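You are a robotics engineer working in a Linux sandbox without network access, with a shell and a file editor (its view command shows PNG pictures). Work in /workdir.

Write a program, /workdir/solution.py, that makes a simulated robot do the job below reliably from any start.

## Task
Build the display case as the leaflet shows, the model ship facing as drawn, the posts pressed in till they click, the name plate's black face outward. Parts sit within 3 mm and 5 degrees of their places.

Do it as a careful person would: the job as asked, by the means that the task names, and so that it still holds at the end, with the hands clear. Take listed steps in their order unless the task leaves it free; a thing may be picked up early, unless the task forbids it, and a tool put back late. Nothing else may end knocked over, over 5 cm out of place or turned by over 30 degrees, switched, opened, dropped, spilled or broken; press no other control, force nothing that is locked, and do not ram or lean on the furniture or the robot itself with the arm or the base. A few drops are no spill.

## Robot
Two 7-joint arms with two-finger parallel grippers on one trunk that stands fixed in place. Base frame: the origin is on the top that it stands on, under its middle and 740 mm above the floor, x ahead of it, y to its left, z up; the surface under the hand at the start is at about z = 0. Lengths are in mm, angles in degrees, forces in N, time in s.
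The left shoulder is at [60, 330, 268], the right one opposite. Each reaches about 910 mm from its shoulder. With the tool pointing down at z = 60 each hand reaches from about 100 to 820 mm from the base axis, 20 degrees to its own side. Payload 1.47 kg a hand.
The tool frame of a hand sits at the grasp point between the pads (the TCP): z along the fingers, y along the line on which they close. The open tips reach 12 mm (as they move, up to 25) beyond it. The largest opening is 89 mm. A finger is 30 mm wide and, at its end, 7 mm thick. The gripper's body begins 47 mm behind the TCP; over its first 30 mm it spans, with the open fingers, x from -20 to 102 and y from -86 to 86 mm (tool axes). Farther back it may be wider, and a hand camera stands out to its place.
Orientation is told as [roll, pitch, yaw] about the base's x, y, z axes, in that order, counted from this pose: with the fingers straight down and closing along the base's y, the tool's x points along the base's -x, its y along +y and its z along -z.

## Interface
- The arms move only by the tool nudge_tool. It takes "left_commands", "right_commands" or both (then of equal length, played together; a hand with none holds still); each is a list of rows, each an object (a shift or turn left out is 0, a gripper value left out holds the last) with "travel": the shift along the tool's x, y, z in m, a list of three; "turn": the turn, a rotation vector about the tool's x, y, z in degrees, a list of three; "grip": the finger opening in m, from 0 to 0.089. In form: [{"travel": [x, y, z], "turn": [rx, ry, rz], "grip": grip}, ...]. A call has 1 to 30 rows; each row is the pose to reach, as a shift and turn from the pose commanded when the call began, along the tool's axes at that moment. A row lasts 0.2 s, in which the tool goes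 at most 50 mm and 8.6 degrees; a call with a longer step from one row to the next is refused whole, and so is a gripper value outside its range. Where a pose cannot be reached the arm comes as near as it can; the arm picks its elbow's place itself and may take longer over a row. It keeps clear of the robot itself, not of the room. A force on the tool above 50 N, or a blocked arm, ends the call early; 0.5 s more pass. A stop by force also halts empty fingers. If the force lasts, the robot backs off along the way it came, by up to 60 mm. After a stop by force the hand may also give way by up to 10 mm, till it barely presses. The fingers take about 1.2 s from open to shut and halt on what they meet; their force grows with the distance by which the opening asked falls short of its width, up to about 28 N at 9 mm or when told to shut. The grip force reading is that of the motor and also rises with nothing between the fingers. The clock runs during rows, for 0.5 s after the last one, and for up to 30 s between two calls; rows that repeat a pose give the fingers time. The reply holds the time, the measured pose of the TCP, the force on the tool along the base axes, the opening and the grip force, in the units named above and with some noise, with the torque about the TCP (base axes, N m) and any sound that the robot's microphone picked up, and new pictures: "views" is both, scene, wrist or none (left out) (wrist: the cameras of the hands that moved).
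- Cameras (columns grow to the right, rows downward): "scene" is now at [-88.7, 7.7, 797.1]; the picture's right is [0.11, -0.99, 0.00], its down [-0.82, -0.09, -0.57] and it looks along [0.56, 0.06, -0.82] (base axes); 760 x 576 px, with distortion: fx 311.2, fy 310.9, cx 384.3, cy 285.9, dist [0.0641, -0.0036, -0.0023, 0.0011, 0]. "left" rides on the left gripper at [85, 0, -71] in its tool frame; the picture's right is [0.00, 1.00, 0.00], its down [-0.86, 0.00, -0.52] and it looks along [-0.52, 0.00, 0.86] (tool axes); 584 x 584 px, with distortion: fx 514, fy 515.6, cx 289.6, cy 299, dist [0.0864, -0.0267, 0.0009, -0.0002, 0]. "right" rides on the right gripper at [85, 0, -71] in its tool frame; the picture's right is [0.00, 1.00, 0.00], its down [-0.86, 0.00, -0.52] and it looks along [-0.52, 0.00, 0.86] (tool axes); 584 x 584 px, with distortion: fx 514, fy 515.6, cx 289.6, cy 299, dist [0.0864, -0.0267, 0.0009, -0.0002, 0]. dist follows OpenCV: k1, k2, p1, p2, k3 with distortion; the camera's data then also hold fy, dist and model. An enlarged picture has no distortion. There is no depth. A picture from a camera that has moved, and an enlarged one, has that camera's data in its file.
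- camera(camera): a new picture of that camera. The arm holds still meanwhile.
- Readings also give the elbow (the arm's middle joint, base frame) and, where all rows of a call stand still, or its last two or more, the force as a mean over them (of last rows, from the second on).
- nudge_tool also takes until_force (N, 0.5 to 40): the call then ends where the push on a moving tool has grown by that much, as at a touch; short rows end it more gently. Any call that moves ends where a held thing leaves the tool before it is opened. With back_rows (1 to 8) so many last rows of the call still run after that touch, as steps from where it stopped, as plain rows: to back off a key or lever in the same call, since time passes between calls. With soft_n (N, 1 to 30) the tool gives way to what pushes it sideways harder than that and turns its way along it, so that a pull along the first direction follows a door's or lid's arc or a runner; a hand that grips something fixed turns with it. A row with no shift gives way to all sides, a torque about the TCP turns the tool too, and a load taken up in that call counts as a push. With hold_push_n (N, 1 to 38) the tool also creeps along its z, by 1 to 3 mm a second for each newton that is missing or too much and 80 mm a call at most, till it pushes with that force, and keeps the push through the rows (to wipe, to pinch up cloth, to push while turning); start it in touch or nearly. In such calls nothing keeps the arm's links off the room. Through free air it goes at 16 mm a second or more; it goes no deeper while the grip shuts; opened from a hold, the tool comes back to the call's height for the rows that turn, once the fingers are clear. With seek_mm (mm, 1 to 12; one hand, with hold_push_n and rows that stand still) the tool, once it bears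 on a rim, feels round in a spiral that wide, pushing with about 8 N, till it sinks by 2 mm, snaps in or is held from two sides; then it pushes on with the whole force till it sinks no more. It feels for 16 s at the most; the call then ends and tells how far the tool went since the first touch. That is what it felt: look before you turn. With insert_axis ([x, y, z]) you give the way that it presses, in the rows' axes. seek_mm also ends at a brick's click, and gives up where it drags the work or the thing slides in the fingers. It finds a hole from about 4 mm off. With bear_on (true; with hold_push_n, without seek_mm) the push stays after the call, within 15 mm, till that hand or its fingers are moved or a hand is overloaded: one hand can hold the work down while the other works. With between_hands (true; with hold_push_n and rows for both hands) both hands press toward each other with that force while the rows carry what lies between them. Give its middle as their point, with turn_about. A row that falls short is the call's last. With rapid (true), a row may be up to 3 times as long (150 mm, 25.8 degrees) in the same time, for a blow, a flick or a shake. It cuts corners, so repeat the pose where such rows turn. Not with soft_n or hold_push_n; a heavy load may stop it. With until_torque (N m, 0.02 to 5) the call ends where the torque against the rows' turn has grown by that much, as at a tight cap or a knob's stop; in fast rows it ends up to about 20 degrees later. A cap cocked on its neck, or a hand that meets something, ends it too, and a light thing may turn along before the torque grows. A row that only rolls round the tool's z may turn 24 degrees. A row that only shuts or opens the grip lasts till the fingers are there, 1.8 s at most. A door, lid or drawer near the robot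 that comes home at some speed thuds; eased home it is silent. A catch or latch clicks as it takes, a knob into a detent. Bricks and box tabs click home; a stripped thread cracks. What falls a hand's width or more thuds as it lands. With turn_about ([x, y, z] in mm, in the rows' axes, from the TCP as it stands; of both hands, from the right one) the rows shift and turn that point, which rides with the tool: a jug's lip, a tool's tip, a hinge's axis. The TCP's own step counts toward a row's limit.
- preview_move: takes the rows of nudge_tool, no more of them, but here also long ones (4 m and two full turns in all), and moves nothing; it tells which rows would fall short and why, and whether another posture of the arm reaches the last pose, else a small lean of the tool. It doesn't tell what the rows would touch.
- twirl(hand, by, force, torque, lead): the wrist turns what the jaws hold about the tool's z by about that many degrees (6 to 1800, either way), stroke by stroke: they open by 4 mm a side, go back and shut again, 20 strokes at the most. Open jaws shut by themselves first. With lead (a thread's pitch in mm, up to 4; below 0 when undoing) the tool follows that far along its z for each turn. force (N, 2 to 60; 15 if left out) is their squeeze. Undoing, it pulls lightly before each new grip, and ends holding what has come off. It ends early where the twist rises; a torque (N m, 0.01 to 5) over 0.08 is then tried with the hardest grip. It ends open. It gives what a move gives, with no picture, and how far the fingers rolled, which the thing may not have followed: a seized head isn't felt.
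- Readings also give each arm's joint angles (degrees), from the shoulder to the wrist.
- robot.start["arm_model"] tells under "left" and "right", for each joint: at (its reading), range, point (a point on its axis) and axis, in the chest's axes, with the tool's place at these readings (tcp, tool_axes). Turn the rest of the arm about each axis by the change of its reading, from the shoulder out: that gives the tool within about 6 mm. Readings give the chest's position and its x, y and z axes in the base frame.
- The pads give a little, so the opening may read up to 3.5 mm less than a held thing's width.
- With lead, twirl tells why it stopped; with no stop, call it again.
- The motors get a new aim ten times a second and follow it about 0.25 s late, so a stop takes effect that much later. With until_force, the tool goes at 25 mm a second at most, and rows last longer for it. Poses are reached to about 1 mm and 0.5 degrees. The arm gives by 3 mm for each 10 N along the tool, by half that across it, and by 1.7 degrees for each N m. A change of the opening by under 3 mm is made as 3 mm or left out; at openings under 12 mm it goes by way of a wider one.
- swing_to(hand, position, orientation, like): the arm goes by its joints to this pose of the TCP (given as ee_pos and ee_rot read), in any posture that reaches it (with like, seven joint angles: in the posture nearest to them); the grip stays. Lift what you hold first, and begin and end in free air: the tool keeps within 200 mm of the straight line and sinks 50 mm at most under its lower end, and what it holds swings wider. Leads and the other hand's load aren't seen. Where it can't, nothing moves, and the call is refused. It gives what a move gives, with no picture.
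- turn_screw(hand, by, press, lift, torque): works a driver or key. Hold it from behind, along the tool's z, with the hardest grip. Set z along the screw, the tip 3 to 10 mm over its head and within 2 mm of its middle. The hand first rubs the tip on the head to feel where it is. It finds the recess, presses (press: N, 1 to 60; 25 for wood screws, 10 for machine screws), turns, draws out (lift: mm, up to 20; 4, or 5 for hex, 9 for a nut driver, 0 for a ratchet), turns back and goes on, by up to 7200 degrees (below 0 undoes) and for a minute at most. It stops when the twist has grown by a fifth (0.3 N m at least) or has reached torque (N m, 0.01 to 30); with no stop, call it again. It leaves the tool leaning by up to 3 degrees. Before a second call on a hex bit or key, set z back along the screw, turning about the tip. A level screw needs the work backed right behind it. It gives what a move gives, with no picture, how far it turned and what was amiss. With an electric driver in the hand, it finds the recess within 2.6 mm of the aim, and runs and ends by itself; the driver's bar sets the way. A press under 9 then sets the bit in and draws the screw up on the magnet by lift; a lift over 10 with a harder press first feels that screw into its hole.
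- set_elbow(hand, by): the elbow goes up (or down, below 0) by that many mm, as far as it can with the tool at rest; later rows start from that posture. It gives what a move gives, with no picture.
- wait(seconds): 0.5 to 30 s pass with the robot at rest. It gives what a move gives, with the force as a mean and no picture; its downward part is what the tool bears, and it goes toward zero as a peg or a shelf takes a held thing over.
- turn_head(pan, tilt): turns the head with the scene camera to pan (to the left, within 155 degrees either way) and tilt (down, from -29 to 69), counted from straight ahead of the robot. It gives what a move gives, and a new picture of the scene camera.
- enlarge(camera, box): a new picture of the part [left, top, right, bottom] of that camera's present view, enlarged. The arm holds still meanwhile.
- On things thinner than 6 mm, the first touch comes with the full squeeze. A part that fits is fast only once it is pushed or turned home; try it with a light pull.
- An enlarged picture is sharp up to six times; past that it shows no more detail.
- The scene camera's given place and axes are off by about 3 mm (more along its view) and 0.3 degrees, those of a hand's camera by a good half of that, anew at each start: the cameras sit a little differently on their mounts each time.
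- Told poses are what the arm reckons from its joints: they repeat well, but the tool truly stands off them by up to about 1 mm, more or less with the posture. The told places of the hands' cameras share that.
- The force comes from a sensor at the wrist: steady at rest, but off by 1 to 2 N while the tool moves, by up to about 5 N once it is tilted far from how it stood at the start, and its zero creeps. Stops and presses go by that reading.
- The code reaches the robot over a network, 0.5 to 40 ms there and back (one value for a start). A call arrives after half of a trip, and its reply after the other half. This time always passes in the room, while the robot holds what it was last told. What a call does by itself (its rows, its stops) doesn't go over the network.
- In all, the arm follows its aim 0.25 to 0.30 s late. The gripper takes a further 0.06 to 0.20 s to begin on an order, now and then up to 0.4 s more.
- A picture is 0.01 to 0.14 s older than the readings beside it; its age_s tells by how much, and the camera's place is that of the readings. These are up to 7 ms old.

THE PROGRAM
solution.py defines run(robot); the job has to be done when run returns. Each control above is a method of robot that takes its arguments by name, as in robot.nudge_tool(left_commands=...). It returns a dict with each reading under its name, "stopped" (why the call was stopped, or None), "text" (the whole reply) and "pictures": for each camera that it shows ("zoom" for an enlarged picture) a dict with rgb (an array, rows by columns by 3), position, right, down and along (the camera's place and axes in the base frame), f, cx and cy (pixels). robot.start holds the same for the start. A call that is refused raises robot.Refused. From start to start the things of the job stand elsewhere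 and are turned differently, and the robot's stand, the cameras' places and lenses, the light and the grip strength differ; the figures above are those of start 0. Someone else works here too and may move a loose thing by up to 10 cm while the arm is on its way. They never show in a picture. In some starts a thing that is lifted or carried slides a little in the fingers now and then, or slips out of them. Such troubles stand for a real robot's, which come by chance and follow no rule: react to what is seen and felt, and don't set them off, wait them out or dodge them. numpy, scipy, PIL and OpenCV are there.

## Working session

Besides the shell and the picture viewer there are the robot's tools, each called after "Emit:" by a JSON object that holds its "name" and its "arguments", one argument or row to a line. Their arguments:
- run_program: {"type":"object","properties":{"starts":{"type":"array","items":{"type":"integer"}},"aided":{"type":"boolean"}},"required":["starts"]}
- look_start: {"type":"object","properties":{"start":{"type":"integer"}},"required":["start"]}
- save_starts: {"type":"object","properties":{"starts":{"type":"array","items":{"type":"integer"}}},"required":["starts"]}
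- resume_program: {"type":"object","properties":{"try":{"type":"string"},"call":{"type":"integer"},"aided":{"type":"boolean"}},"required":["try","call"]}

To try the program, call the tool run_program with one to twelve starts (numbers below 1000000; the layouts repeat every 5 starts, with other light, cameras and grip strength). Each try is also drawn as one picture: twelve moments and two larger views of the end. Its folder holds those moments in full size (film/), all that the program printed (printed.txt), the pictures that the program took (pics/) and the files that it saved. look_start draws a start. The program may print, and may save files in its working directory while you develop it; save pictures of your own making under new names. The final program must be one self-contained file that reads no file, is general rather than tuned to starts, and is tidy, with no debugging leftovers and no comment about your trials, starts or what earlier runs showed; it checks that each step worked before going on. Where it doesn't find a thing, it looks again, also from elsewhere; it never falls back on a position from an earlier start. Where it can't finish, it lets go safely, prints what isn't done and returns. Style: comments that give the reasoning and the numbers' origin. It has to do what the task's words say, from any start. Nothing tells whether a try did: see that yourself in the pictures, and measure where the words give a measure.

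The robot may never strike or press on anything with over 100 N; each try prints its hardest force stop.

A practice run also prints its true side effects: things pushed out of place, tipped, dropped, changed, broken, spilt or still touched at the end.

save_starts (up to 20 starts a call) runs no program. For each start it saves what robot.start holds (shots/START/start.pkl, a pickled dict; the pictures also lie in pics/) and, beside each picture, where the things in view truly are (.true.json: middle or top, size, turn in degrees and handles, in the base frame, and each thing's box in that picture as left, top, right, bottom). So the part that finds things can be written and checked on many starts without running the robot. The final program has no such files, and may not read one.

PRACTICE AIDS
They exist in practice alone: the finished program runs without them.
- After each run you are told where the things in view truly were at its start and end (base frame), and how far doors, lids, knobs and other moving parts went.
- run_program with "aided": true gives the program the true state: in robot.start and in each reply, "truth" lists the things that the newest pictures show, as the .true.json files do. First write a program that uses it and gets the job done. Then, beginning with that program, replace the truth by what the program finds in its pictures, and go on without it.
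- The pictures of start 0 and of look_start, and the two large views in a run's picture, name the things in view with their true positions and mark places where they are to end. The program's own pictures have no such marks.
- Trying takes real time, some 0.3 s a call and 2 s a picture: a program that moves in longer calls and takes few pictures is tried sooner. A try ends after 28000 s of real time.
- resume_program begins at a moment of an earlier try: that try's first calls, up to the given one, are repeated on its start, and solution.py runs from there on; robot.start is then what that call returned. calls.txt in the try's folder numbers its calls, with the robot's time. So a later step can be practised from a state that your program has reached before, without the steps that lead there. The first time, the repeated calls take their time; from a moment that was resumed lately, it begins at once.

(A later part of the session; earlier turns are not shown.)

```bash
cd /workdir; ls; ls dev runs; wc -l dev/*.py; cat dev/p1_geom.py dev/p2_arm.py
```

```text
dev
pics
runs
shots
solution.py
start0
dev:
F0.pk
base.py
lg
log.py
mont.py
p1_geom.py
p2_arm.py
p3_see.py
t.py
vis0.py
x1.py

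runs:
002_start1
003_start0
004_start0
004_start1
004_start2
004_start3
004_start4
005_start0
006_start0
007_start0
008_start0
009_start0
010_start1
010_start2
010_start3
010_start4
   56 dev/base.py
   33 dev/log.py
   13 dev/mont.py
   77 dev/p1_geom.py
  168 dev/p2_arm.py
  162 dev/p3_see.py
   52 dev/t.py
   38 dev/vis0.py
  101 dev/x1.py
  700 total
import copy
import re

import cv2
import numpy as np
from scipy.spatial.transform import Rotation

UP = np.array([0.0, 0.0, 1.0])
TOOL_DOWN = np.diag([-1.0, 1.0, -1.0])      # the tool's axes at roll = pitch = yaw = 0


class Failed(Exception):
    """A step could not be done; the message says which and why."""


# ---------------------------------------------------------------- poses (4 x 4 matrices, mm)

def pose(place=(0, 0, 0), axes=None):
    T = np.eye(4)
    T[:3, 3] = place
    if axes is not None:
        T[:3, :3] = axes
    return T


def turned(vector):
    """Axes turned by a rotation vector in degrees."""
    return Rotation.from_rotvec(np.asarray(vector, float), degrees=True).as_matrix()


def turn_of(axes):
    return Rotation.from_matrix(axes[:3, :3]).as_rotvec(degrees=True)


def upright(x, y, z, yaw):
    return pose((x, y, z), turned((0, 0, yaw)))


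def hand_down(x, y, z, yaw, lean=0.0):
    """Fingers down. At yaw 0 the camera is on the -x side; lean tips the wrist to that side."""
    return pose((x, y, z), turned((0, 0, yaw)) @ turned((0, -lean, 0)) @ TOOL_DOWN)


def offset(six):
    return pose(six[:3], turned(six[3:6]))


def shifted(T, by):
    return pose(T[:3, 3] + by, T[:3, :3])


def at_height(T, z):
    return shifted(T, UP * (z - T[2, 3]))


def apply(T, points):
    return np.asarray(points, float) @ T[:3, :3].T + T[:3, 3]


def inv(T):
    return pose(-T[:3, :3].T @ T[:3, 3], T[:3, :3].T)


def yaw_of(T):
    return np.degrees(np.arctan2(T[1, 0], T[0, 0]))


def wrap(angle, period=360.0):
    return (angle + period / 2) % period - period / 2


def gap(A, B):
    """Distance (mm) and angle (degrees) between two poses."""
    return (np.linalg.norm(A[:3, 3] - B[:3, 3]),
            np.linalg.norm(turn_of(A[:3, :3].T @ B[:3, :3])))


# ---------------------------------------------------------------- one arm

class Arm:
    def __init__(self, robot, side):
        self.robot, self.side = robot, side
        self.sign = 1 if side == "left" else -1
        model = robot.start["arm_model"][side]
        chest = pose(robot.start["chest position"], np.array(robot.start["chest axes"]).T)
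        self.zero = np.array(model["at"])
        self.range = np.array(model["range"])
        self.points = apply(chest, model["point"])
        self.axes = np.array(model["axis"]) @ chest[:3, :3].T
        tool = Rotation.from_matrix(np.array(model["tool_axes"]).T).as_matrix()
        self.tool0 = chest @ pose(model["tcp"], tool)
        self.shoulder = self.points[0]
        self.lens_fix = np.eye(4)       # true camera in the told camera's frame
        self.read(robot.start)
        self.forget_aim()

    def read(self, reply):
        s = self.side
        axes = Rotation.from_euler("xyz", reply[s + "_ee_rot"], degrees=True).as_matrix()
        self.T = pose(reply[s + "_ee_pos"], axes @ TOOL_DOWN)
        self.force = np.array(reply[s + "_contact_force"])
        self.width = reply[s + "_grip_width"]
        self.joints = np.array(reply[s + "_joint angles"])
        self.reply = reply
        return reply

    @property
    def z(self):
        return self.T[2, 3]

    # -- kinematics

    def forward(self, joints):
        """The tool's pose and its Jacobian (mm and degrees per degree) at these joint angles."""
        M, points, axes = np.eye(4), [], []
        for point, axis, by in zip(self.points, self.axes, joints - self.zero):
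            points.append(apply(M, point))
            axes.append(M[:3, :3] @ axis)
            R = turned(axis * by)
            M = M @ pose(point - R @ point, R)
        T, axes = M @ self.tool0, np.array(axes)
        return T, np.hstack([np.radians(np.cross(axes, T[:3, 3] - points)), axes]).T

    def posture(self, T):
        """Joint angles for T with the elbow straight up (joint 3 at 0), or None out of reach.

        An upright elbow keeps the links over everything on the table and away from the walls."""
        out = T[:3, 3] - self.shoulder
        bearing = np.degrees(np.arctan2(out[1], out[0]))
        roll = wrap(yaw_of(T) - bearing + (0 if T[2, 2] < 0 else 180))
        q = np.array([-self.sign * bearing, 10, 0, 90, 0, 80, self.sign * roll])
        free = [0, 1, 3, 4, 5, 6]
        for _ in range(40):
            now, J = self.forward(q)
            miss = np.r_[T[:3, 3] - now[:3, 3], turn_of(T[:3, :3] @ now[:3, :3].T)]
            if np.abs(miss).max() < 0.2:
                q[6] = wrap(q[6])
                return q
            J = J[:, free]
            step = np.linalg.solve(J.T @ J + 0.01 * np.eye(6), J.T @ miss)
            q[free] += step * min(1.0, 25 / np.abs(step).max())
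        return None

    def ease(self, T):
        """Degrees that the tightest joint has to spare at T; below 0 where T is out of reach."""
        q = self.posture(T)
        if q is None:
            return -1.0
        spare = np.minimum(q - self.range[:, 0], self.range[:, 1] - q)
        spare[3] = min(spare[3], q[3] - 28)     # the arm is stretched out at 23 degrees
        return spare.min()

    # -- motion

    def rows(self, poses, grip=None, **options):
        """Play these poses of the tool (base frame) as the rows of one call."""
        steps = [inv(self.aim) @ T for T in poses]
        rows = [{"travel": (S[:3, 3] / 1000).tolist(), "turn": turn_of(S).tolist()} for S in steps]
        if grip is not None:
            for row in rows:
                row["grip"] = grip / 1000
        reply = self.read(self.robot.nudge_tool(**{self.side + "_commands": rows}, **options))
        self.follow_aim(poses[-1], reply["stopped"], "hold_push_n" in options)
        return reply

    def forget_aim(self):
        self.aim, self.doubt = self.T, np.diag([1.0] * 3 + [0.2] * 3) ** 2

    def follow_aim(self, asked, stopped, pushed):
        """Keep track of the commanded pose, from which rows count but which no reading tells.

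        The tool stands up to 0.5 mm and 0.25 degrees off it, and 0.25 degrees make 1.3 mm on a
        way of 300 mm. So a Kalman filter averages the readings after moves through free air."""
        way = asked[:3, 3] - self.aim[:3, 3]
        length = np.linalg.norm(way)
        far, angle = gap(self.T, asked)
        touched = stopped and "on the row's line" in stopped and length > 0
        if not touched and not pushed and (stopped or far > 8 or angle > 3):
            return self.forget_aim()
        lever = np.eye(6)
        lever[:3, 3:] = np.radians(np.cross(np.eye(3), way)).T
        self.doubt = lever @ self.doubt @ lever.T + np.diag([0.03] * 3 + [0.004] * 3) ** 2
        self.aim = asked
        miss = np.r_[self.T[:3, 3] - asked[:3, 3], turn_of(self.T[:3, :3] @ asked[:3, :3].T)]
        if pushed:
            self.aim = shifted(asked, miss[:3])
            self.doubt[:3, :3] += np.eye(3) * 3.0 ** 2
        elif touched:
            self.aim = shifted(asked, way * (way @ miss[:3]) / length ** 2)
            self.doubt[:3, :3] += np.outer(way, way) / length ** 2
        elif length > 3 and np.linalg.norm(self.force) < 2.0:
            gain = self.doubt @ np.linalg.inv(self.doubt + np.diag([0.35] * 3 + [0.35] * 3) ** 2)
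            fix = gain @ miss
            self.aim = pose(asked[:3, 3] + fix[:3], turned(fix[3:]) @ asked[:3, :3])
            self.doubt = self.doubt - gain @ self.doubt

    def line(self, T, step=40.0, grip=None, rest=0, **options):
        """One straight move that starts and ends gently, so that a held part is not flung."""
        D = inv(self.aim) @ T
        turn = turn_of(D)
        n = int(np.ceil(max(np.linalg.norm(D[:3, 3]) / step, np.linalg.norm(turn) / 8, 1e-6)))
        speeds = np.r_[0.35, 0.7, np.ones(n - 1), 0.6, 0.25] if n > 1 and not options else np.ones(n)
        share = np.r_[np.cumsum(speeds) / speeds.sum(), np.ones(rest)]
        return self.rows([self.aim @ pose(D[:3, 3] * s, turned(turn * s)) for s in share], grip, **options)

    def grip(self, width):
        self.rows([self.aim], width)
        return self.width

    def wait(self, seconds=0.5):
        return self.read(self.robot.wait(seconds=seconds))

    def swing(self, T):
        angles = Rotation.from_matrix(T[:3, :3] @ TOOL_DOWN).as_euler("xyz", degrees=True)
        self.read(self.robot.swing_to(hand=self.side, position=T[:3, 3].tolist(),
                                      orientation=angles.tolist(), like=self.posture(T).tolist()))
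        self.forget_aim()

    def go(self, T, step=40.0, grip=None):
        """A straight move of any length; the wrist turns the way that joint 7 has room for."""
        start, q = self.aim, self.posture(T)
        if q is None:
            raise Failed(f"the {self.side} hand cannot reach {np.round(T[:3, 3])}")
        bearings = [np.degrees(np.arctan2(*(P[:2, 3] - self.shoulder[:2])[::-1])) for P in (start, T)]
        about = self.sign * (q[6] - self.joints[6]) + wrap(bearings[1] - bearings[0])
        spin = about + wrap(yaw_of(T) - yaw_of(start) - about)
        lean = turn_of(start[:3, :3].T @ turned((0, 0, -spin)) @ T[:3, :3])
        way = T[:3, 3] - start[:3, 3]
        legs = int(np.ceil(max(np.linalg.norm(way) / step / 22, abs(spin) / 150, 1e-6)))
        for s in np.arange(1, legs + 1) / legs:
            axes = turned((0, 0, spin * s)) @ start[:3, :3] @ turned(lean * s)
            if self.line(pose(start[:3, 3] + way * s, axes), step, grip)["stopped"]:
                return False
        return True

    def look(self, box=None):
        self.wait(0.8)
        if box is None: pic = self.robot.camera(camera=self.side)
        else: pic = self.robot.enlarge(camera=self.side, box=box)
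        self.truth=pic.get('truth')
        pic=list(pic['pictures'].values())[0]
        save('v%03d'%self.robot.n,pic,T=self.T,w=self.width,fix=self.lens_fix,truth=self.truth,tag=self.robot.tag)
        return View(pic, self.lens_fix)
```

```bash
cd /workdir; cat dev/p3_see.py dev/log.py dev/x1.py dev/t.py dev/vis0.py dev/lg
```

```text
# ---------------------------------------------------------------- fitting edges to pictures

class View:
    """A picture with its camera. fix corrects the told place of a hand's camera."""

    def __init__(self, picture, fix=np.eye(4), blockers=()):
        axes = np.array([picture["right"], picture["down"], picture["along"]], float).T
        self.told = pose(picture["position"], Rotation.from_matrix(axes).as_matrix())
        self.T = self.told @ fix
        self.f = np.array([picture["f"], picture.get("fy") or picture["f"]])
        self.centre = np.array([picture["cx"], picture["cy"]])
        self.dist = picture.get("dist")
        self.blockers = list(blockers)      # boxes in the base frame that hide what lies behind
        self.rgb = cv2.GaussianBlur(np.asarray(picture["rgb"], np.float32), (0, 0), 0.6)

    @property
    def eye(self):
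        return self.T[:3, 3]

    def pixels(self, points, T=None):
        p = apply(inv(self.T if T is None else T), points)
        depth = np.maximum(p[..., 2], 1.0)
        x, y = np.clip(p[..., 0] / depth, -2, 2), np.clip(p[..., 1] / depth, -2, 2)
        if self.dist is not None:
            k1, k2, p1, p2 = self.dist[:4]
            r = x * x + y * y
            s = 1 + k1 * r + k2 * r * r
            x, y = (x * s + 2 * p1 * x * y + p2 * (r + 2 * x * x),
                    y * s + p1 * (r + 2 * y * y) + 2 * p2 * x * y)
        return np.stack([x, y], -1) * self.f + self.centre

    def shows(self, points, margin=4, blockers=()):
        """Which points lie in the picture, with nothing known in front of them."""
        uv = self.pixels(points)
        seen = ((uv >= margin) & (uv <= np.array(self.rgb.shape[1::-1]) - 1 - margin)).all(-1)
        for T, low, high in [*self.blockers, *blockers]:
            eye = apply(inv(T), self.eye)
            ray = apply(inv(T), points) - eye
            ray[np.abs(ray) < 1e-9] = 1e-9
            a, b = (np.array(low) - eye) / ray, (np.array(high) - eye) / ray
            enter, leave = np.minimum(a, b).max(-1), np.maximum(a, b).min(-1)
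            seen &= ~((enter < leave) & (enter < 1) & (leave > 0))
        return seen

    def sample(self, uv):
        grid = np.asarray(uv, np.float32).reshape(len(uv), -1, 2)
        values = cv2.remap(self.rgb, grid[..., 0], grid[..., 1], cv2.INTER_LINEAR,
                           borderMode=cv2.BORDER_REPLICATE)
        return values.reshape(np.shape(uv)[:-1] + (3,))

    def colour(self, points):
        """Median colour at those of the points that show; None if hardly any do."""
        points = np.asarray(points, float)
        seen = self.shows(points)
        if seen.mean() < 0.3:
            return None
        return np.median(self.sample(self.pixels(points[seen])), axis=0)


def ring(points):
    return [(np.array(a, float), np.array(b, float)) for a, b in zip(points, [*points[1:], points[0]])]


def frame_edges(x, y, half_x, half_y, z):
    return ring([(x + sx * half_x, y + sy * half_y, z) for sx, sy in ((-1, -1), (1, -1), (1, 1), (-1, 1))])


def box_edges(low, high, eye, outline_only=False):
    """The edges of a box that face the eye (given in the box's frame)."""
    bounds, edges = np.array([low, high], float), []
    facing = np.array([eye < bounds[0], eye > bounds[1]])
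    for k, i, j in ((0, 1, 2), (1, 2, 0), (2, 0, 1)):
        for si in (0, 1):
            for sj in (0, 1):
                faces = int(facing[si, i]) + int(facing[sj, j])
                if faces == 1 or (faces == 2 and not outline_only):
                    ends = bounds.copy()
                    ends[:, i], ends[:, j] = bounds[si, i], bounds[sj, j]
                    edges.append((ends[0], ends[1]))
    return edges


def edge_points(view, T, shape, spacing=5.0):
    """Points along the shape's visible edges, some pixels apart, with the edges' directions."""
    edges, solids = shape(apply(inv(T), view.eye))
    points, along = [np.zeros((0, 3))], [np.zeros((0, 3))]
    for a, b in edges:
        length = np.linalg.norm(np.diff(view.pixels(apply(T, [a, b])), axis=0))
        n = int(min(length / spacing, 120))
        if n:
            points.append(a + (b - a) * (np.arange(n)[:, None] + 1) / (n + 1))
            along.append(np.tile((b - a) / np.linalg.norm(b - a), (n, 1)))
    points, along = np.vstack(points), np.vstack(along)
    # A solid is shrunk by 0.4 mm, or it would hide its own edges.
    own = [(T, np.array(low) + 0.4, np.array(high) - 0.4) for low, high in solids]
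    seen = view.shows(apply(T, points), blockers=own)
    return points[seen], along[seen]


def edge_match(view, T, points, along, reach):
    """For each model point the best picture edge across it: pixel, normal and strength."""
    uv = view.pixels(apply(T, points))
    tangent = view.pixels(apply(T, points + 0.5 * along)) - uv
    tangent /= np.linalg.norm(tangent, axis=1, keepdims=True) + 1e-9
    normal = tangent[:, ::-1] * (1, -1)
    steps = np.arange(-np.ceil(reach) - 1.5, np.ceil(reach) + 1.6, 0.5)
    grid = (uv[:, None, None] + steps[None, :, None, None] * normal[:, None, None]
            + np.arange(-2, 3)[None, None, :, None] * tangent[:, None, None])
    profile = view.sample(grid).mean(2)
    # Relative to the brightness an edge is equally strong in any light; 20 tames grain in the dark.
    profile /= profile.mean(1, keepdims=True) + 20
    slope = np.sqrt(((profile[:, 3:] - profile[:, :-3]) ** 2).mean(-1)) / 1.5
    steps = (steps[3:] + steps[:-3]) / 2
    peak = (slope[:, 1:-1] >= slope[:, :-2]) & (slope[:, 1:-1] > slope[:, 2:])
    worth = peak * np.sqrt(slope[:, 1:-1]) * np.exp(-0.5 * (steps[1:-1] / reach) ** 2)
    k, i = worth.argmax(1) + 1, np.arange(len(uv))
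    left, top, right = slope[i, k - 1], slope[i, k], slope[i, k + 1]
    across = steps[k] + 0.25 * (right - left) / np.maximum(2 * top - left - right, 1e-6) * peak.any(1)
    return uv + across[:, None] * normal, normal, top * peak.any(1)


FAINT = 0.012       # least slope of an edge (share of the brightness per pixel); grain stays under it
FLAT = (30, 30, 1.0, 0, 0, 20)      # freedom of a thing that stands on a level surface


def fit(views, T, shape, freedom=FLAT, reaches=(8, 5, 3, 2, 1.5), lens=(0,) * 6):
    """Shift and turn T (in its own frame) till the shape's edges lie on those in the pictures.

    freedom and lens are the expected sizes of the six corrections to the thing and to the
    camera's mount. Gives the pose, the share of edge points borne out, and the mount's fix."""
    sigma = np.array([*freedom, *lens], float)
    free, x, share = np.flatnonzero(sigma), np.zeros(12), 0.0
    for reach in reaches:
        matches = []
        for view in views:
            moved = copy.copy(view)
            moved.T = view.T @ offset(x[6:])
            points, along = edge_points(moved, T @ offset(x[:6]), shape)
            if len(points):
                matches.append((view, points, *edge_match(moved, T @ offset(x[:6]), points, along, reach)))
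        if sum(len(m[1]) for m in matches) < 12:
            return T, 0.0, np.eye(4)

        def misses(x):
            return np.concatenate([
                ((view.pixels(apply(T @ offset(x[:6]), points), view.T @ offset(x[6:])) - uv) * normal).sum(1)
                for view, points, uv, normal, _ in matches])

        strength = np.concatenate([m[4] for m in matches])
        miss = misses(x)
        J = np.array([(misses(x + 0.01 * np.eye(12)[k]) - miss) / 0.01 for k in free]).T
        step = np.zeros(len(free))
        for scale in np.array([1.0, 0.6, 0.35, 0.25, 0.25]) * reach:
            # Neighbouring points err alike, so each counts as if good to 1.5 px only.
            weight = np.minimum(strength / (4 * FAINT), 1) / (1 + ((miss + J @ step) / scale) ** 2) / 1.5 ** 2
            step = -np.linalg.solve(J.T @ (J * weight[:, None]) + np.diag(sigma[free] ** -2.0),
                                    J.T @ (weight * miss) + x[free] / sigma[free] ** 2)
        x[free] += step
        share = np.mean((np.abs(miss + J @ step) < 0.9) & (strength > FAINT))
    return T @ offset(x[:6]), share, offset(x[6:])




import pickle, time
class Spy:
    """development wrapper: logs every call"""
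    def __init__(s, r): s.r=r; s.start=r.start; s.Refused=r.Refused; s.n=0; s.tag=''; s.f=open('log.txt','w'); s.last=r.start
    def __getattr__(s, k):
        fn=getattr(s.r,k)
        def call(**kw):
            s.n+=1
            d=fn(**kw); s.last=d
            h=kw.get('hand') or ('left' if 'left_commands' in kw else 'right' if 'right_commands' in kw else kw.get('camera'))
            if h in('left','right'): s.h=h
            h=getattr(s,'h','left')
            o={a:b for a,b in kw.items() if not a.endswith('commands') and a not in('like','position','orientation')}
            rows=kw.get(h+'_commands')
            ex=''
            if rows: ex=' n=%d %s g=%s'%(len(rows),np.round(np.array(rows[-1]['travel'])*1000,1).tolist(),rows[-1].get('grip'))
            known=('t:','left_','right_','chest','head pan')
            extra=[l for l in d['text'].split('\n') if not l.startswith(known+("stops so far","stopped in")) and "joints allow" not in l and l!="taken" and 'times; it has' not in l]
            if h+'_ee_pos' in d:
                s.f.write('%d t=%.1f %s %s %s%s | p=%s r=%s F=%s w=%s gf=%s q=%s %s %s\n'%(s.n,d['t'],k[:5],h[0],o or '',ex,d[h+'_ee_pos'],d[h+'_ee_rot'],d[h+'_contact_force'],d[h+'_grip_width'],d[h+'_grip_force'],[int(x) for x in d[h+'_joint angles']],d['stopped'] or '',extra or ''))
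            else: s.f.write('%d %s %s %s\n'%(s.n,k,o,extra or ''))
            s.f.flush()
            return d
        return call
    def note(s,*a): s.tag=str(a[0]); s.f.write('# '+' '.join(str(x) for x in a)+'\n'); s.f.flush()
def save(name, pic, **kw):
    p={k:v for k,v in pic.items() if k!='rgb'}; p.update(kw)
    pickle.dump(p, open(name+'.pk','wb')); cv2.imwrite(name+'.png', pic['rgb'][:,:,::-1])
def true(d, name):
    return [upright(t['centre'][0],t['centre'][1],t['foot_top_z'][0],t['yaw']) for t in d['truth'] if t['name']==name]
def six(T): return np.round(np.r_[T[:3,3],turn_of(T)],2).tolist()
def plinth(eye): return box_edges((-80,-67,0),(80,67,22),eye),[]
def stow(A): return hand_down(450,A.sign*420,330,180)
def run(robot):
    try: job(robot)
    except Failed as e: print(e)
def job(robot):
    robot=Spy(robot); note=robot.note
    L,R=Arm(robot,'left'),Arm(robot,'right')
    for A in (L,R):
        A.line(at_height(A.T,340)); A.swing(stow(A))
    d=robot.camera(camera='scene'); save('scene',d['pictures']['scene'],truth=d['truth'])
    P=true(d,'plinth')[0]
    def calib(A):
        nonlocal P
        note('cal'); vs=[]; t=true(robot.camera(camera='scene'),'plinth'); P=t[0] if t else P
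        y0=np.degrees(np.arctan2(*(P[:2,3]-A.shoulder[:2])[::-1]))+180
        for a in (-110,0,110):
            A.go(hand_down(P[0,3],P[1,3],190,y0+a)); vs.append(A.look())
        t=true({'truth':A.truth},'plinth')[0]
        if gap(t,P)[0]>4: note('MOVED plinth in cal',six(P),six(t)); return calib(A)
        P,s,A.lens_fix=fit(vs,P,plinth,(30,30,.1,.05,.05,20),(14,8,5,3,2,1.5),lens=(2,2,2,.2,.2,.2)); note('caled',six(P),s,six(A.lens_fix))
    def best(A,Ts): return max(Ts,key=A.ease)
    def seeP(A):
        nonlocal P
        v=A.look(); t=true({'truth':A.truth},'plinth')
        if t and gap(t[0],P)[0]>4: note('MOVED plinth',six(P),six(t[0])); P=t[0]
        P,s,_=fit([v],at_height(P,0),plinth,(30,30,0,0,0,20))
    def tr(A,name,near):
        ts=[t for t in A.truth if t['name']==name]
        return min(ts,key=lambda t:np.linalg.norm(np.array(t['centre'])-near)) if ts else None
    def find(A,name,near):
        v=A.look(); t=tr(A,name,near[:3,3])
        if t is None:
            A.truth=robot.camera(camera='scene')['truth']; t=tr(A,name,near[:3,3])
        T=upright(t['centre'][0],t['centre'][1],t['foot_top_z'][0],t['yaw'])
        if gap(T,near)[0]>3: note('MOVED',name,six(near),t)
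        return T
    def inhand(A,name,g0=None):
        t=tr(A,name,A.T[:3,3])
        if t is None: note('UNSEEN',name,A.width); return g0
        g=np.r_[apply(inv(A.T),t['centre']),wrap(t['yaw']-yaw_of(A.T)),t['tilt']]
        if g0 is not None and (np.abs(g-g0)>1.7).any(): note('SLID',name,np.round(g-g0,1),t,A.width)
        return g
    def do(A,name,T0,grasp,opening,target,depth,press=0,off=(0,0,0)):
        if A is None: A=max((L,R),key=lambda A:min(max(A.ease(T0@g) for g in grasp),max(A.ease(at_height(P@t@g,240)) for g in grasp for t in target))+(20 if A is cur[0] else 0))
        if A is not cur[0]:
            cur[0].go(stow(cur[0])); cur[0]=A
            if not hasattr(A,'done'): calib(A); A.done=1
        G=best(A,[T0@g for g in grasp]); g=inv(T0)@G
        note('pick '+name); A.go(at_height(A.aim,max(A.z,240))); A.grip(opening); A.swing(at_height(G,240))
        T0=find(A,name,T0); G=T0@g
        for i in range(3):
            A.go(shifted(G,UP*45)); T1=find(A,name,T0); ok=gap(T0,T1)[0]<3; T0=T1; G=T0@g
            if ok: break
            A.go(shifted(A.aim,UP*60))
        T0=T0@pose(off); G=T0@g
        A.line(G,step=15,until_force=8); A.grip(0)
        held=inv(A.T)@T0; note('gripped '+name,A.width,six(inv(G)@A.T))
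        A.look(); g0=inhand(A,name)
        A.line(shifted(A.aim,UP*20),step=8); A.go(at_height(A.aim,250)); A.look(); g0=inhand(A,name,g0)
        Tg=max(target,key=lambda t:A.ease(P@t@inv(held)))
        note('carry '+name); A.go(at_height(P@Tg@inv(held),255)); seeP(A); g0=inhand(A,name,g0)
        if A.width<1.5:
            note('DROPPED',name); A.wait(2); save('drop',robot.camera(camera='scene')['pictures']['scene']); A.grip(89); A.go(stow(A)); d=robot.camera(camera='scene'); save('drop2',d['pictures']['scene'],truth=d['truth']); note('lies',[t for t in d['truth'] if t['name']==name]); raise Failed('drop')
        note('hover '+name); A.go(shifted(P@Tg@inv(held),UP*(depth+5)),step=30)
        if name!='name plate': seeP(A); g0=inhand(A,name,g0)
        if 'pane' in name:
            c=apply(A.T@held,(0,0,45)); uv=View(robot.start['pictures']['scene']).pixels(c); box=[int(x) for x in (uv[0]-63,uv[1]-48,uv[0]+63,uv[1]+48)]
            save('side%03d'%robot.n,robot.enlarge(camera='scene',box=box)['pictures']['zoom'],T=A.T,held=held)
        F=P@Tg@inv(held)
        A.line(shifted(F,UP*(depth+2)),rest=1)
        note('insert '+name,six(inv(shifted(F,UP*(depth+2)))@A.T))
        for f in (5,8,12):
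            A.line(shifted(F,-UP*3),step=5,until_force=f); note('short',round(A.z-F[2,3],1))
            if A.z-F[2,3]<2: break
        else:
            A.rows([A.aim]*5,hold_push_n=10,seek_mm=4,insert_axis=(A.aim[:3,:3].T@-UP).tolist()); note('SEEK',A.z-F[2,3])
            A.look(); g0=inhand(A,name,g0)
            if A.z-F[2,3]<depth-3: A.line(at_height(A.aim,F[2,3]-3),step=5,until_force=10); note('short',round(A.z-F[2,3],1))
            if A.z-F[2,3]>4: raise Failed('jam')
        if press:
            for f in (10,14,18,24):
                if 'snap' in A.reply['text']: break
                A.rows([A.aim]*4,hold_push_n=f); note('pressed',f,round(A.z-F[2,3],1))
        A.grip(opening); A.line(shifted(A.aim,UP*40),step=15); note('after '+name); A.go(at_height(A.aim,240)); A.look()
        t=tr(A,name,(P@Tg)[:3,3]); note('truth',t and (np.round(apply(inv(P@Tg),t['centre']),1),t['yaw'],t['tilt']))
    cur=[L]; L.done=1
    S=robot.start
    calib(L)
    sym=lambda x,y,z,yaws: [hand_down(x,y,z,a) for a in yaws]
    do(None,'model ship',true(d,'model ship')[0],sym(3,0,33+25,(0,180)),36,[upright(0,7,17,0)],5,off=(-0.7,0,0))
    for T,(x,y) in zip(true(d,'corner post'),[(-62,49),(62,49),(-62,-35),(62,-35)]):
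        do(None,'corner post',T,sym(0,0,104-22+25,(0,90,180,270)),34,[upright(x,y,10,a) for a in (0,90,180,270)],12,press=20)
    g=sym(0,0,90-20+25,(0,180))
    do(None,'star backdrop',true(d,'star backdrop')[0],g,24,[upright(0,49,22,a) for a in(0,180)],92)
    for T,x in zip(true(d,'narrow pane'),(62,-62)):
        do(None,'narrow pane',T,g,24,[upright(x,7,22,a) for a in(90,270)],92)
    do(None,'wide pane',true(d,'wide pane')[0],g,24,[upright(0,-35,22,a) for a in(0,180)],92)
    do(None,'case lid',true(d,'case lid')[0],sym(0,0,13+25,(90,)),44,[upright(0,7,108,0)],6)
    do(None,'name plate',true(d,'name plate')[0],[pose((0,0,22))@hand_down(0,0,0,90,22)@pose((0,0,-15))],72,[upright(0,-56,14,0)],8)
    cur[0].go(stow(cur[0]))
import sys,glob,pickle,json,time
sys.path.insert(0,"/workdir/dev")
for f in ('p1_geom','p2_arm','p3_see','p4_parts'):
    try: exec(open(f'/workdir/dev/{f}.py').read())
    except FileNotFoundError: pass
np.set_printoptions(precision=2,suppress=True,linewidth=160)
def ld(f):
    if f.endswith('.png'): f=f[:-4]
    try: p=pickle.load(open(f+'.pk','rb'))
    except FileNotFoundError:
        try: return pickle.load(open(f+'.pkl','rb'))
        except FileNotFoundError: p={k:(np.array(v) if isinstance(v,list) else v) for k,v in json.load(open(f+'.json')).items()}
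    p['rgb']=cv2.imread(f+'.png')[:,:,::-1].copy(); return p
def six(T): return np.r_[T[:3,3],turn_of(T)]
def draw(view,T,shape,k=2,im=None,crop=None,col=(0,255,255)):
    if im is None: im=cv2.resize(np.clip(view.rgb[:,:,::-1],0,255).astype(np.uint8),None,fx=k,fy=k,interpolation=cv2.INTER_CUBIC)
    pts,al=edge_points(view,T,shape)
    if len(pts)==0: return im
    uv,n,s=edge_match(view,T,pts,al,1.5); p=view.pixels(apply(T,pts)); ok=(np.abs(((uv-p)*n).sum(1))<0.9)&(s>FAINT)
    for q,o in zip((p+0.5)*k-0.5,ok): cv2.circle(im,tuple(int(x) for x in np.round(q*16)),14,col if o else (0,0,255),-1,cv2.LINE_AA,4)
    if crop is not None:
        lo=np.maximum(p.min(0)-crop,0)*k; hi=(p.max(0)+crop)*k; im=im[int(lo[1]):int(hi[1]),int(lo[0]):int(hi[0])]
    return im
def resid(views,T,shape,reach=2.5):
    """mean miss in mm for each model edge"""
    for view in views:
        eye=apply(inv(T),view.eye); edges,sol=shape(eye)
        for a,b in edges:
            pts,al=edge_points(view,T,lambda e:([(a,b)],sol))
            if len(pts)<2: continue
            uv,n,s=edge_match(view,T,pts,al,reach); p=view.pixels(apply(T,pts)); m=((uv-p)*n).sum(1)
            g=np.array([((view.pixels(apply(T,pts+e*.1))-p)*n).sum(1).mean()/.1 for e in np.eye(3)])
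            k=np.argmax(np.abs(g[:2])); print(a,b,'n',len(pts),'d%s %.2f'%('xy'[k],np.median(m)/g[k]),'dz %.1f'%(np.median(m)/g[2]),'s %.3f sd %.2f'%(np.median(s),m.std()))
def tile(ims,out,cols,size):
    o=[]
    for i in ims:
        k=min(size[0]/i.shape[1],size[1]/i.shape[0]); j=cv2.resize(i,None,fx=k,fy=k,interpolation=cv2.INTER_AREA if k<1 else cv2.INTER_CUBIC)
        c=np.zeros((size[1],size[0],3),np.uint8); j=j[:size[1],:size[0]]; c[:j.shape[0],:j.shape[1]]=j; o.append(c)
    while len(o)%cols: o.append(o[0]*0)
    cv2.imwrite(out,np.vstack([np.hstack(o[i:i+cols]) for i in range(0,len(o),cols)]))
def pv(v): return dict(position=v.T[:3,3],right=v.T[:3,0],down=v.T[:3,1],along=v.T[:3,2],f=v.f[0],fy=v.f[1],cx=v.centre[0],cy=v.centre[1],dist=v.dist,rgb=np.clip(v.rgb,0,255).astype(np.uint8))
def ray(v,uv):
    x=(np.array(uv,float)-v.centre)/v.f
    if v.dist is not None: x=cv2.undistortPoints(np.array([[uv]],float),np.array([[v.f[0],0,v.centre[0]],[0,v.f[1],v.centre[1]],[0,0,1]]),np.array(v.dist))[0,0]
    return v.T[:3,:3]@np.r_[x,1]
def tri(pairs):
    A=np.zeros((3,3)); b=np.zeros(3)
    for v,uv in pairs:
        d=ray(v,uv); d/=np.linalg.norm(d); M=np.eye(3)-np.outer(d,d); A+=M; b+=M@v.eye
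    return np.linalg.solve(A,b)
def onz(v,uv,z):
    d=ray(v,uv); return v.eye+d*(z-v.eye[2])/d[2]
import numpy as np, cv2, pickle, json
from scipy.ndimage import map_coordinates
def load(f):
    if f.endswith('.png'):
        p=json.load(open(f[:-4]+'.json')); p={k:(np.array(v) if isinstance(v,list) else v) for k,v in p.items()}
        p['rgb']=cv2.imread(f)[:,:,::-1].copy(); return p
    return pickle.load(open(f+'.pkl','rb'))
def Rz(a):
    a=np.radians(a); return np.array([[np.cos(a),-np.sin(a),0],[np.sin(a),np.cos(a),0],[0,0,1]])
def proj(pic,P):
    d=np.asarray(P,float)-pic['position']; z=d@pic['along']; x=d@pic['right']/z; y=d@pic['down']/z
    if pic.get('dist') is not None:
        k1,k2,p1,p2,k3=pic['dist']; r=x*x+y*y; s=1+k1*r+k2*r*r+k3*r**3
        x,y=x*s+2*p1*x*y+p2*(r+2*x*x), y*s+p1*(r+2*y*y)+2*p2*x*y
    return np.stack([x*pic['f']+pic['cx'],y*pic.get('fy',pic['f'])+pic['cy']],-1)
def rect(pic,o,ex,ey,xr,yr,res,grid=None):
    xs=np.arange(xr[0],xr[1],1/res); ys=np.arange(yr[1],yr[0],-1/res)
    X,Y=np.meshgrid(xs,ys); P=np.array(o)+X[...,None]*ex+Y[...,None]*ey
    uv=proj(pic,P).astype(np.float32)
    im=cv2.remap(pic['rgb'],uv[...,0],uv[...,1],cv2.INTER_CUBIC)[:,:,::-1].copy()
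    if grid:
        for x in np.arange(np.ceil(xr[0]/grid)*grid,xr[1],grid):
            u=int(round((x-xr[0])*res)); ov=im.copy(); cv2.line(ov,(u,0),(u,im.shape[0]),(0,255,255),1); im=cv2.addWeighted(ov,.3,im,.7,0); cv2.putText(im,'%g'%x,(u+1,10),0,.35,(255,255,0),1)
        for y in np.arange(np.ceil(yr[0]/grid)*grid,yr[1],grid):
            v=int(round((yr[1]-y)*res)); ov=im.copy(); cv2.line(ov,(0,v),(im.shape[1],v),(0,255,255),1); im=cv2.addWeighted(ov,.3,im,.7,0); cv2.putText(im,'%g'%y,(0,v-1),0,.35,(255,255,0),1)
    return im
def edges(pic,o,e,rng,w,ew,n=8,res=0.05,sig=0.15):
    """profile along e through o, averaged across ew +-w; prints the strongest edges"""
    from scipy.ndimage import gaussian_filter1d
    s=np.arange(rng[0],rng[1],res); t=np.linspace(-w,w,15)
    uv=proj(pic,np.array(o)+s[:,None,None]*e+t[None,:,None]*ew).astype(np.float32)
    v=cv2.remap(pic['rgb'].astype(np.float32),uv[...,0],uv[...,1],cv2.INTER_CUBIC).mean(1)
    g=gaussian_filter1d(v,sig/res,axis=0,order=1)/res; m=np.linalg.norm(g,axis=1)
    k=[i for i in range(1,len(m)-1) if m[i]>m[i-1] and m[i]>=m[i+1]]
    k=sorted(sorted(k,key=lambda i:-m[i])[:n])
    return ' '.join('%.2f(%+d)'%(s[i],m[i]*np.sign(g[i].sum())) for i in k)
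def ld(f):
    p=pickle.load(open(f+'.pk','rb')); p['rgb']=cv2.imread(f+'.png')[:,:,::-1].copy(); return p
#!/bin/bash
# compact log: dev/lg RUN 'regex'
sed -E 's/ t=[0-9.]+//; s/ q=\[[^]]*\]//; s/stopped in row [0-9]+ \([a-z]+ hand\): the force on the tool changed by as much as was asked; the commanded pose now lies on the row.s line, as far along as the tool got/TOUCH/; s/, /,/g; s/ g=None//; s/nudge //; s/np.float64//g' $1/log.txt | grep -E "${2:-.}" | cut -c1-${3:-260}
```

```bash
cd /workdir; ls runs/010_start1 | head -30; ls runs/010_start1/film; dev/lg runs/010_start1 . 230 | tail -62
```

```text
calls.txt
film
film.png
log.txt
pics
printed.txt
scene.pk
scene.png
side222.pk
side222.png
side252.pk
side252.png
side282.pk
side282.png
solution.py
v009.pk
v009.png
v012.pk
v012.png
v015.pk
v015.png
v020.pk
v020.png
v023.pk
v023.png
v027.pk
v027.png
v031.pk
v031.png
v034.pk
00_0s.png
01_16s.png
02_39s.png
03_68s.png
04_91s.png
05_114s.png
06_146s.png
07_183s.png
08_228s.png
09_300s.png
10_372s.png
11_449s.png
# gripped case lid 22.1 [0.0,0.0,-1.2,-0.1,0.0,-0.3]
301 wait l {'seconds': 0.8} | p=[619.0,373.0,44.2] r=[0.0,0.0,138.3] F=[0.0,-0.2,1.1] w=22.1 gf=24.5  
302 camera {'camera': 'left'} 
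303 l  n=6 [0.0,0.0,-20.0] | p=[618.8,373.1,63.9] r=[0.0,0.0,138.3] F=[-0.1,-0.2,-0.9] w=22.1 gf=24.7  
304 l  n=8 [-0.0,0.0,-186.3] | p=[619.3,373.8,250.2] r=[0.1,0.0,138.3] F=[0.1,-0.2,-1.0] w=22.1 gf=25.4  
305 wait l {'seconds': 0.8} | p=[619.2,373.6,249.9] r=[0.1,0.0,138.3] F=[-0.1,0.0,-1.1] w=22.1 gf=24.5  
306 camera {'camera': 'left'} 
# carry case lid
307 l  n=9 [12.8,230.3,-4.4] | p=[475.1,192.6,253.8] r=[-0.1,0.0,132.5] F=[0.0,-0.2,-1.3] w=22.1 gf=24.9  
308 wait l {'seconds': 0.8} | p=[475.5,192.8,254.2] r=[-0.1,0.0,132.5] F=[-0.1,-0.3,-0.9] w=22.1 gf=24.6  
309 camera {'camera': 'left'} 
# hover case lid
310 l  n=7 [-0.6,-0.6,96.1] | p=[475.7,193.6,157.8] r=[-0.1,0.0,132.5] F=[-0.1,0.1,-0.6] w=22.1 gf=24.4  
311 wait l {'seconds': 0.8} | p=[475.8,193.7,158.1] r=[-0.1,0.0,132.5] F=[0.1,-0.1,-0.9] w=22.1 gf=25.3  
312 camera {'camera': 'left'} 
313 l  n=2 [-0.6,0.2,2.9] | p=[474.2,194.4,154.8] r=[-0.1,0.0,132.5] F=[0.0,-0.3,-0.9] w=22.1 gf=24.7  
# insert case lid [-0.79,0.18,0.4,0.2,-0.02,-0.17]
314 l {'until_force': 5} n=3 [-0.0,-0.0,11.0] | p=[475.5,193.6,146.1] r=[-0.2,0.1,132.5] F=[0.0,-0.3,0.5] w=22.1 gf=25.0 TOUCH 
# short -1.1
315 l  n=1 [0.0,0.0,0.0] g=0.044 | p=[475.5,193.7,146.0] r=[-0.2,0.1,132.5] F=[-0.2,0.0,0.3] w=43.6 gf=0.1  
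316 l  n=6 [0.0,0.1,-40.0] | p=[475.0,194.4,185.9] r=[-0.2,0.1,132.5] F=[0.0,-0.1,-0.1] w=43.6 gf=0.0  
# after case lid
317 l  n=5 [0.0,0.1,-54.1] | p=[474.7,194.2,239.8] r=[-0.2,0.1,132.5] F=[0.0,0.1,0.1] w=43.6 gf=0.0  
318 wait l {'seconds': 0.8} | p=[474.7,194.2,239.7] r=[-0.2,0.1,132.5] F=[-0.1,0.1,0.2] w=43.6 gf=0.1  
319 camera {'camera': 'left'} 
# truth (array([ 0.1,-0. ,14. ]),42.0,0)
# pick name plate
320 l  n=1 [0.0,0.0,-0.1] | p=[474.7,194.2,239.7] r=[-0.2,0.1,132.5] F=[0.0,-0.1,0.0] w=43.6 gf=0.1  
321 l  n=1 [0.0,0.0,0.0] g=0.072 | p=[474.7,194.2,239.7] r=[-0.2,0.1,132.5] F=[0.0,0.0,0.1] w=71.6 gf=0.0  
322 swing l {'hand': 'left'} | p=[341.3,-49.0,240.5] r=[0.1,-21.8,145.7] F=[0.1,-0.3,0.3] w=71.6 gf=0.2  
323 wait l {'seconds': 0.8} | p=[341.2,-48.9,240.4] r=[0.2,-21.8,145.7] F=[0.4,-0.2,0.3] w=71.6 gf=0.1  
324 camera {'camera': 'left'} 
325 l  n=7 [55.9,0.2,140.9] | p=[340.7,-48.6,88.2] r=[-0.1,-22.2,146.3] F=[-0.1,-0.3,0.5] w=71.6 gf=0.1  
326 wait l {'seconds': 0.8} | p=[340.7,-48.8,88.7] r=[-0.1,-22.0,146.3] F=[0.2,-0.8,0.4] w=71.6 gf=0.0  
327 camera {'camera': 'left'} 
328 l {'until_force': 8} n=3 [16.9,0.5,41.0] | p=[340.7,-49.4,44.1] r=[-0.1,-22.1,146.3] F=[0.2,-0.6,0.5] w=71.6 gf=0.1  
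329 l  n=1 [0.0,0.0,0.0] g=0.0 | p=[340.8,-49.4,44.3] r=[-0.1,-22.1,146.3] F=[0.2,-0.4,0.9] w=60.1 gf=24.4  
# gripped name plate 60.1 [0.1,0.13,-0.46,-0.01,-0.1,-0.28]
330 wait l {'seconds': 0.8} | p=[340.8,-49.4,44.3] r=[-0.1,-22.1,146.3] F=[0.0,-0.4,0.6] w=60.1 gf=24.5  
331 camera {'camera': 'left'} 
332 l  n=6 [-7.5,0.0,-18.5] | p=[340.6,-49.1,64.1] r=[-0.1,-22.1,146.3] F=[0.3,-0.1,-0.3] w=60.1 gf=24.5  
333 l  n=8 [-69.7,-0.0,-172.4] | p=[341.0,-49.6,250.3] r=[-0.1,-22.1,146.3] F=[0.3,-0.3,-0.2] w=60.1 gf=24.2  
334 wait l {'seconds': 0.8} | p=[341.0,-49.7,249.8] r=[-0.1,-22.1,146.3] F=[0.1,-0.5,-0.3] w=60.1 gf=24.4  
335 camera {'camera': 'left'} 
# carry name plate
336 l  n=10 [37.4,-259.9,-20.3] | p=[521.0,143.3,254.5] r=[-0.2,-21.9,132.6] F=[0.2,-0.7,0.1] w=60.1 gf=24.6  
337 wait l {'seconds': 0.8} | p=[520.7,143.1,254.7] r=[-0.2,-21.9,132.6] F=[0.2,-0.8,-0.1] w=60.1 gf=24.7  
338 camera {'camera': 'left'} 
# hover name plate
339 l  n=10 [73.3,0.5,176.7] | p=[521.4,142.0,64.1] r=[-0.1,-22.1,132.5] F=[0.6,-0.7,0.4] w=60.1 gf=24.0  
340 l  n=2 [1.4,0.1,3.0] | p=[521.2,142.0,60.7] r=[-0.1,-22.1,132.5] F=[0.3,-0.9,0.1] w=60.1 gf=24.4  
# insert name plate [-0.61,-0.0,-0.16,-0.07,-0.02,-0.17]
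341 l {'until_force': 5} n=3 [5.1,0.0,12.1] | p=[521.3,141.2,47.3] r=[-0.1,-22.1,132.5] F=[0.2,-0.6,0.0] w=60.1 gf=24.9  
# short -3.0
342 l  n=1 [0.0,0.0,0.0] g=0.072 | p=[521.4,141.1,47.3] r=[-0.1,-22.1,132.5] F=[0.4,-0.5,0.2] w=71.9 gf=0.1  
343 l  n=6 [-15.0,-0.1,-37.1] | p=[521.5,141.4,87.3] r=[-0.1,-22.1,132.5] F=[0.4,-0.4,0.1] w=71.9 gf=0.2  
# after name plate
344 l  n=7 [-57.4,-0.2,-141.5] | p=[521.6,141.3,240.0] r=[-0.1,-22.1,132.4] F=[0.1,-0.7,0.2] w=71.9 gf=0.1  
345 wait l {'seconds': 0.8} | p=[521.7,141.2,240.2] r=[-0.1,-22.1,132.5] F=[0.0,-0.5,0.5] w=71.9 gf=0.1  
346 camera {'camera': 'left'} 
# truth (array([ 0.2,-0.2,-2. ]),42.0,0)
347 l  n=11 [-269.3,-134.6,12.4] | p=[450.4,420.0,329.6] r=[0.3,-0.2,-180.0] F=[-0.1,-0.1,-0.1] w=71.9 gf=0.0  
```

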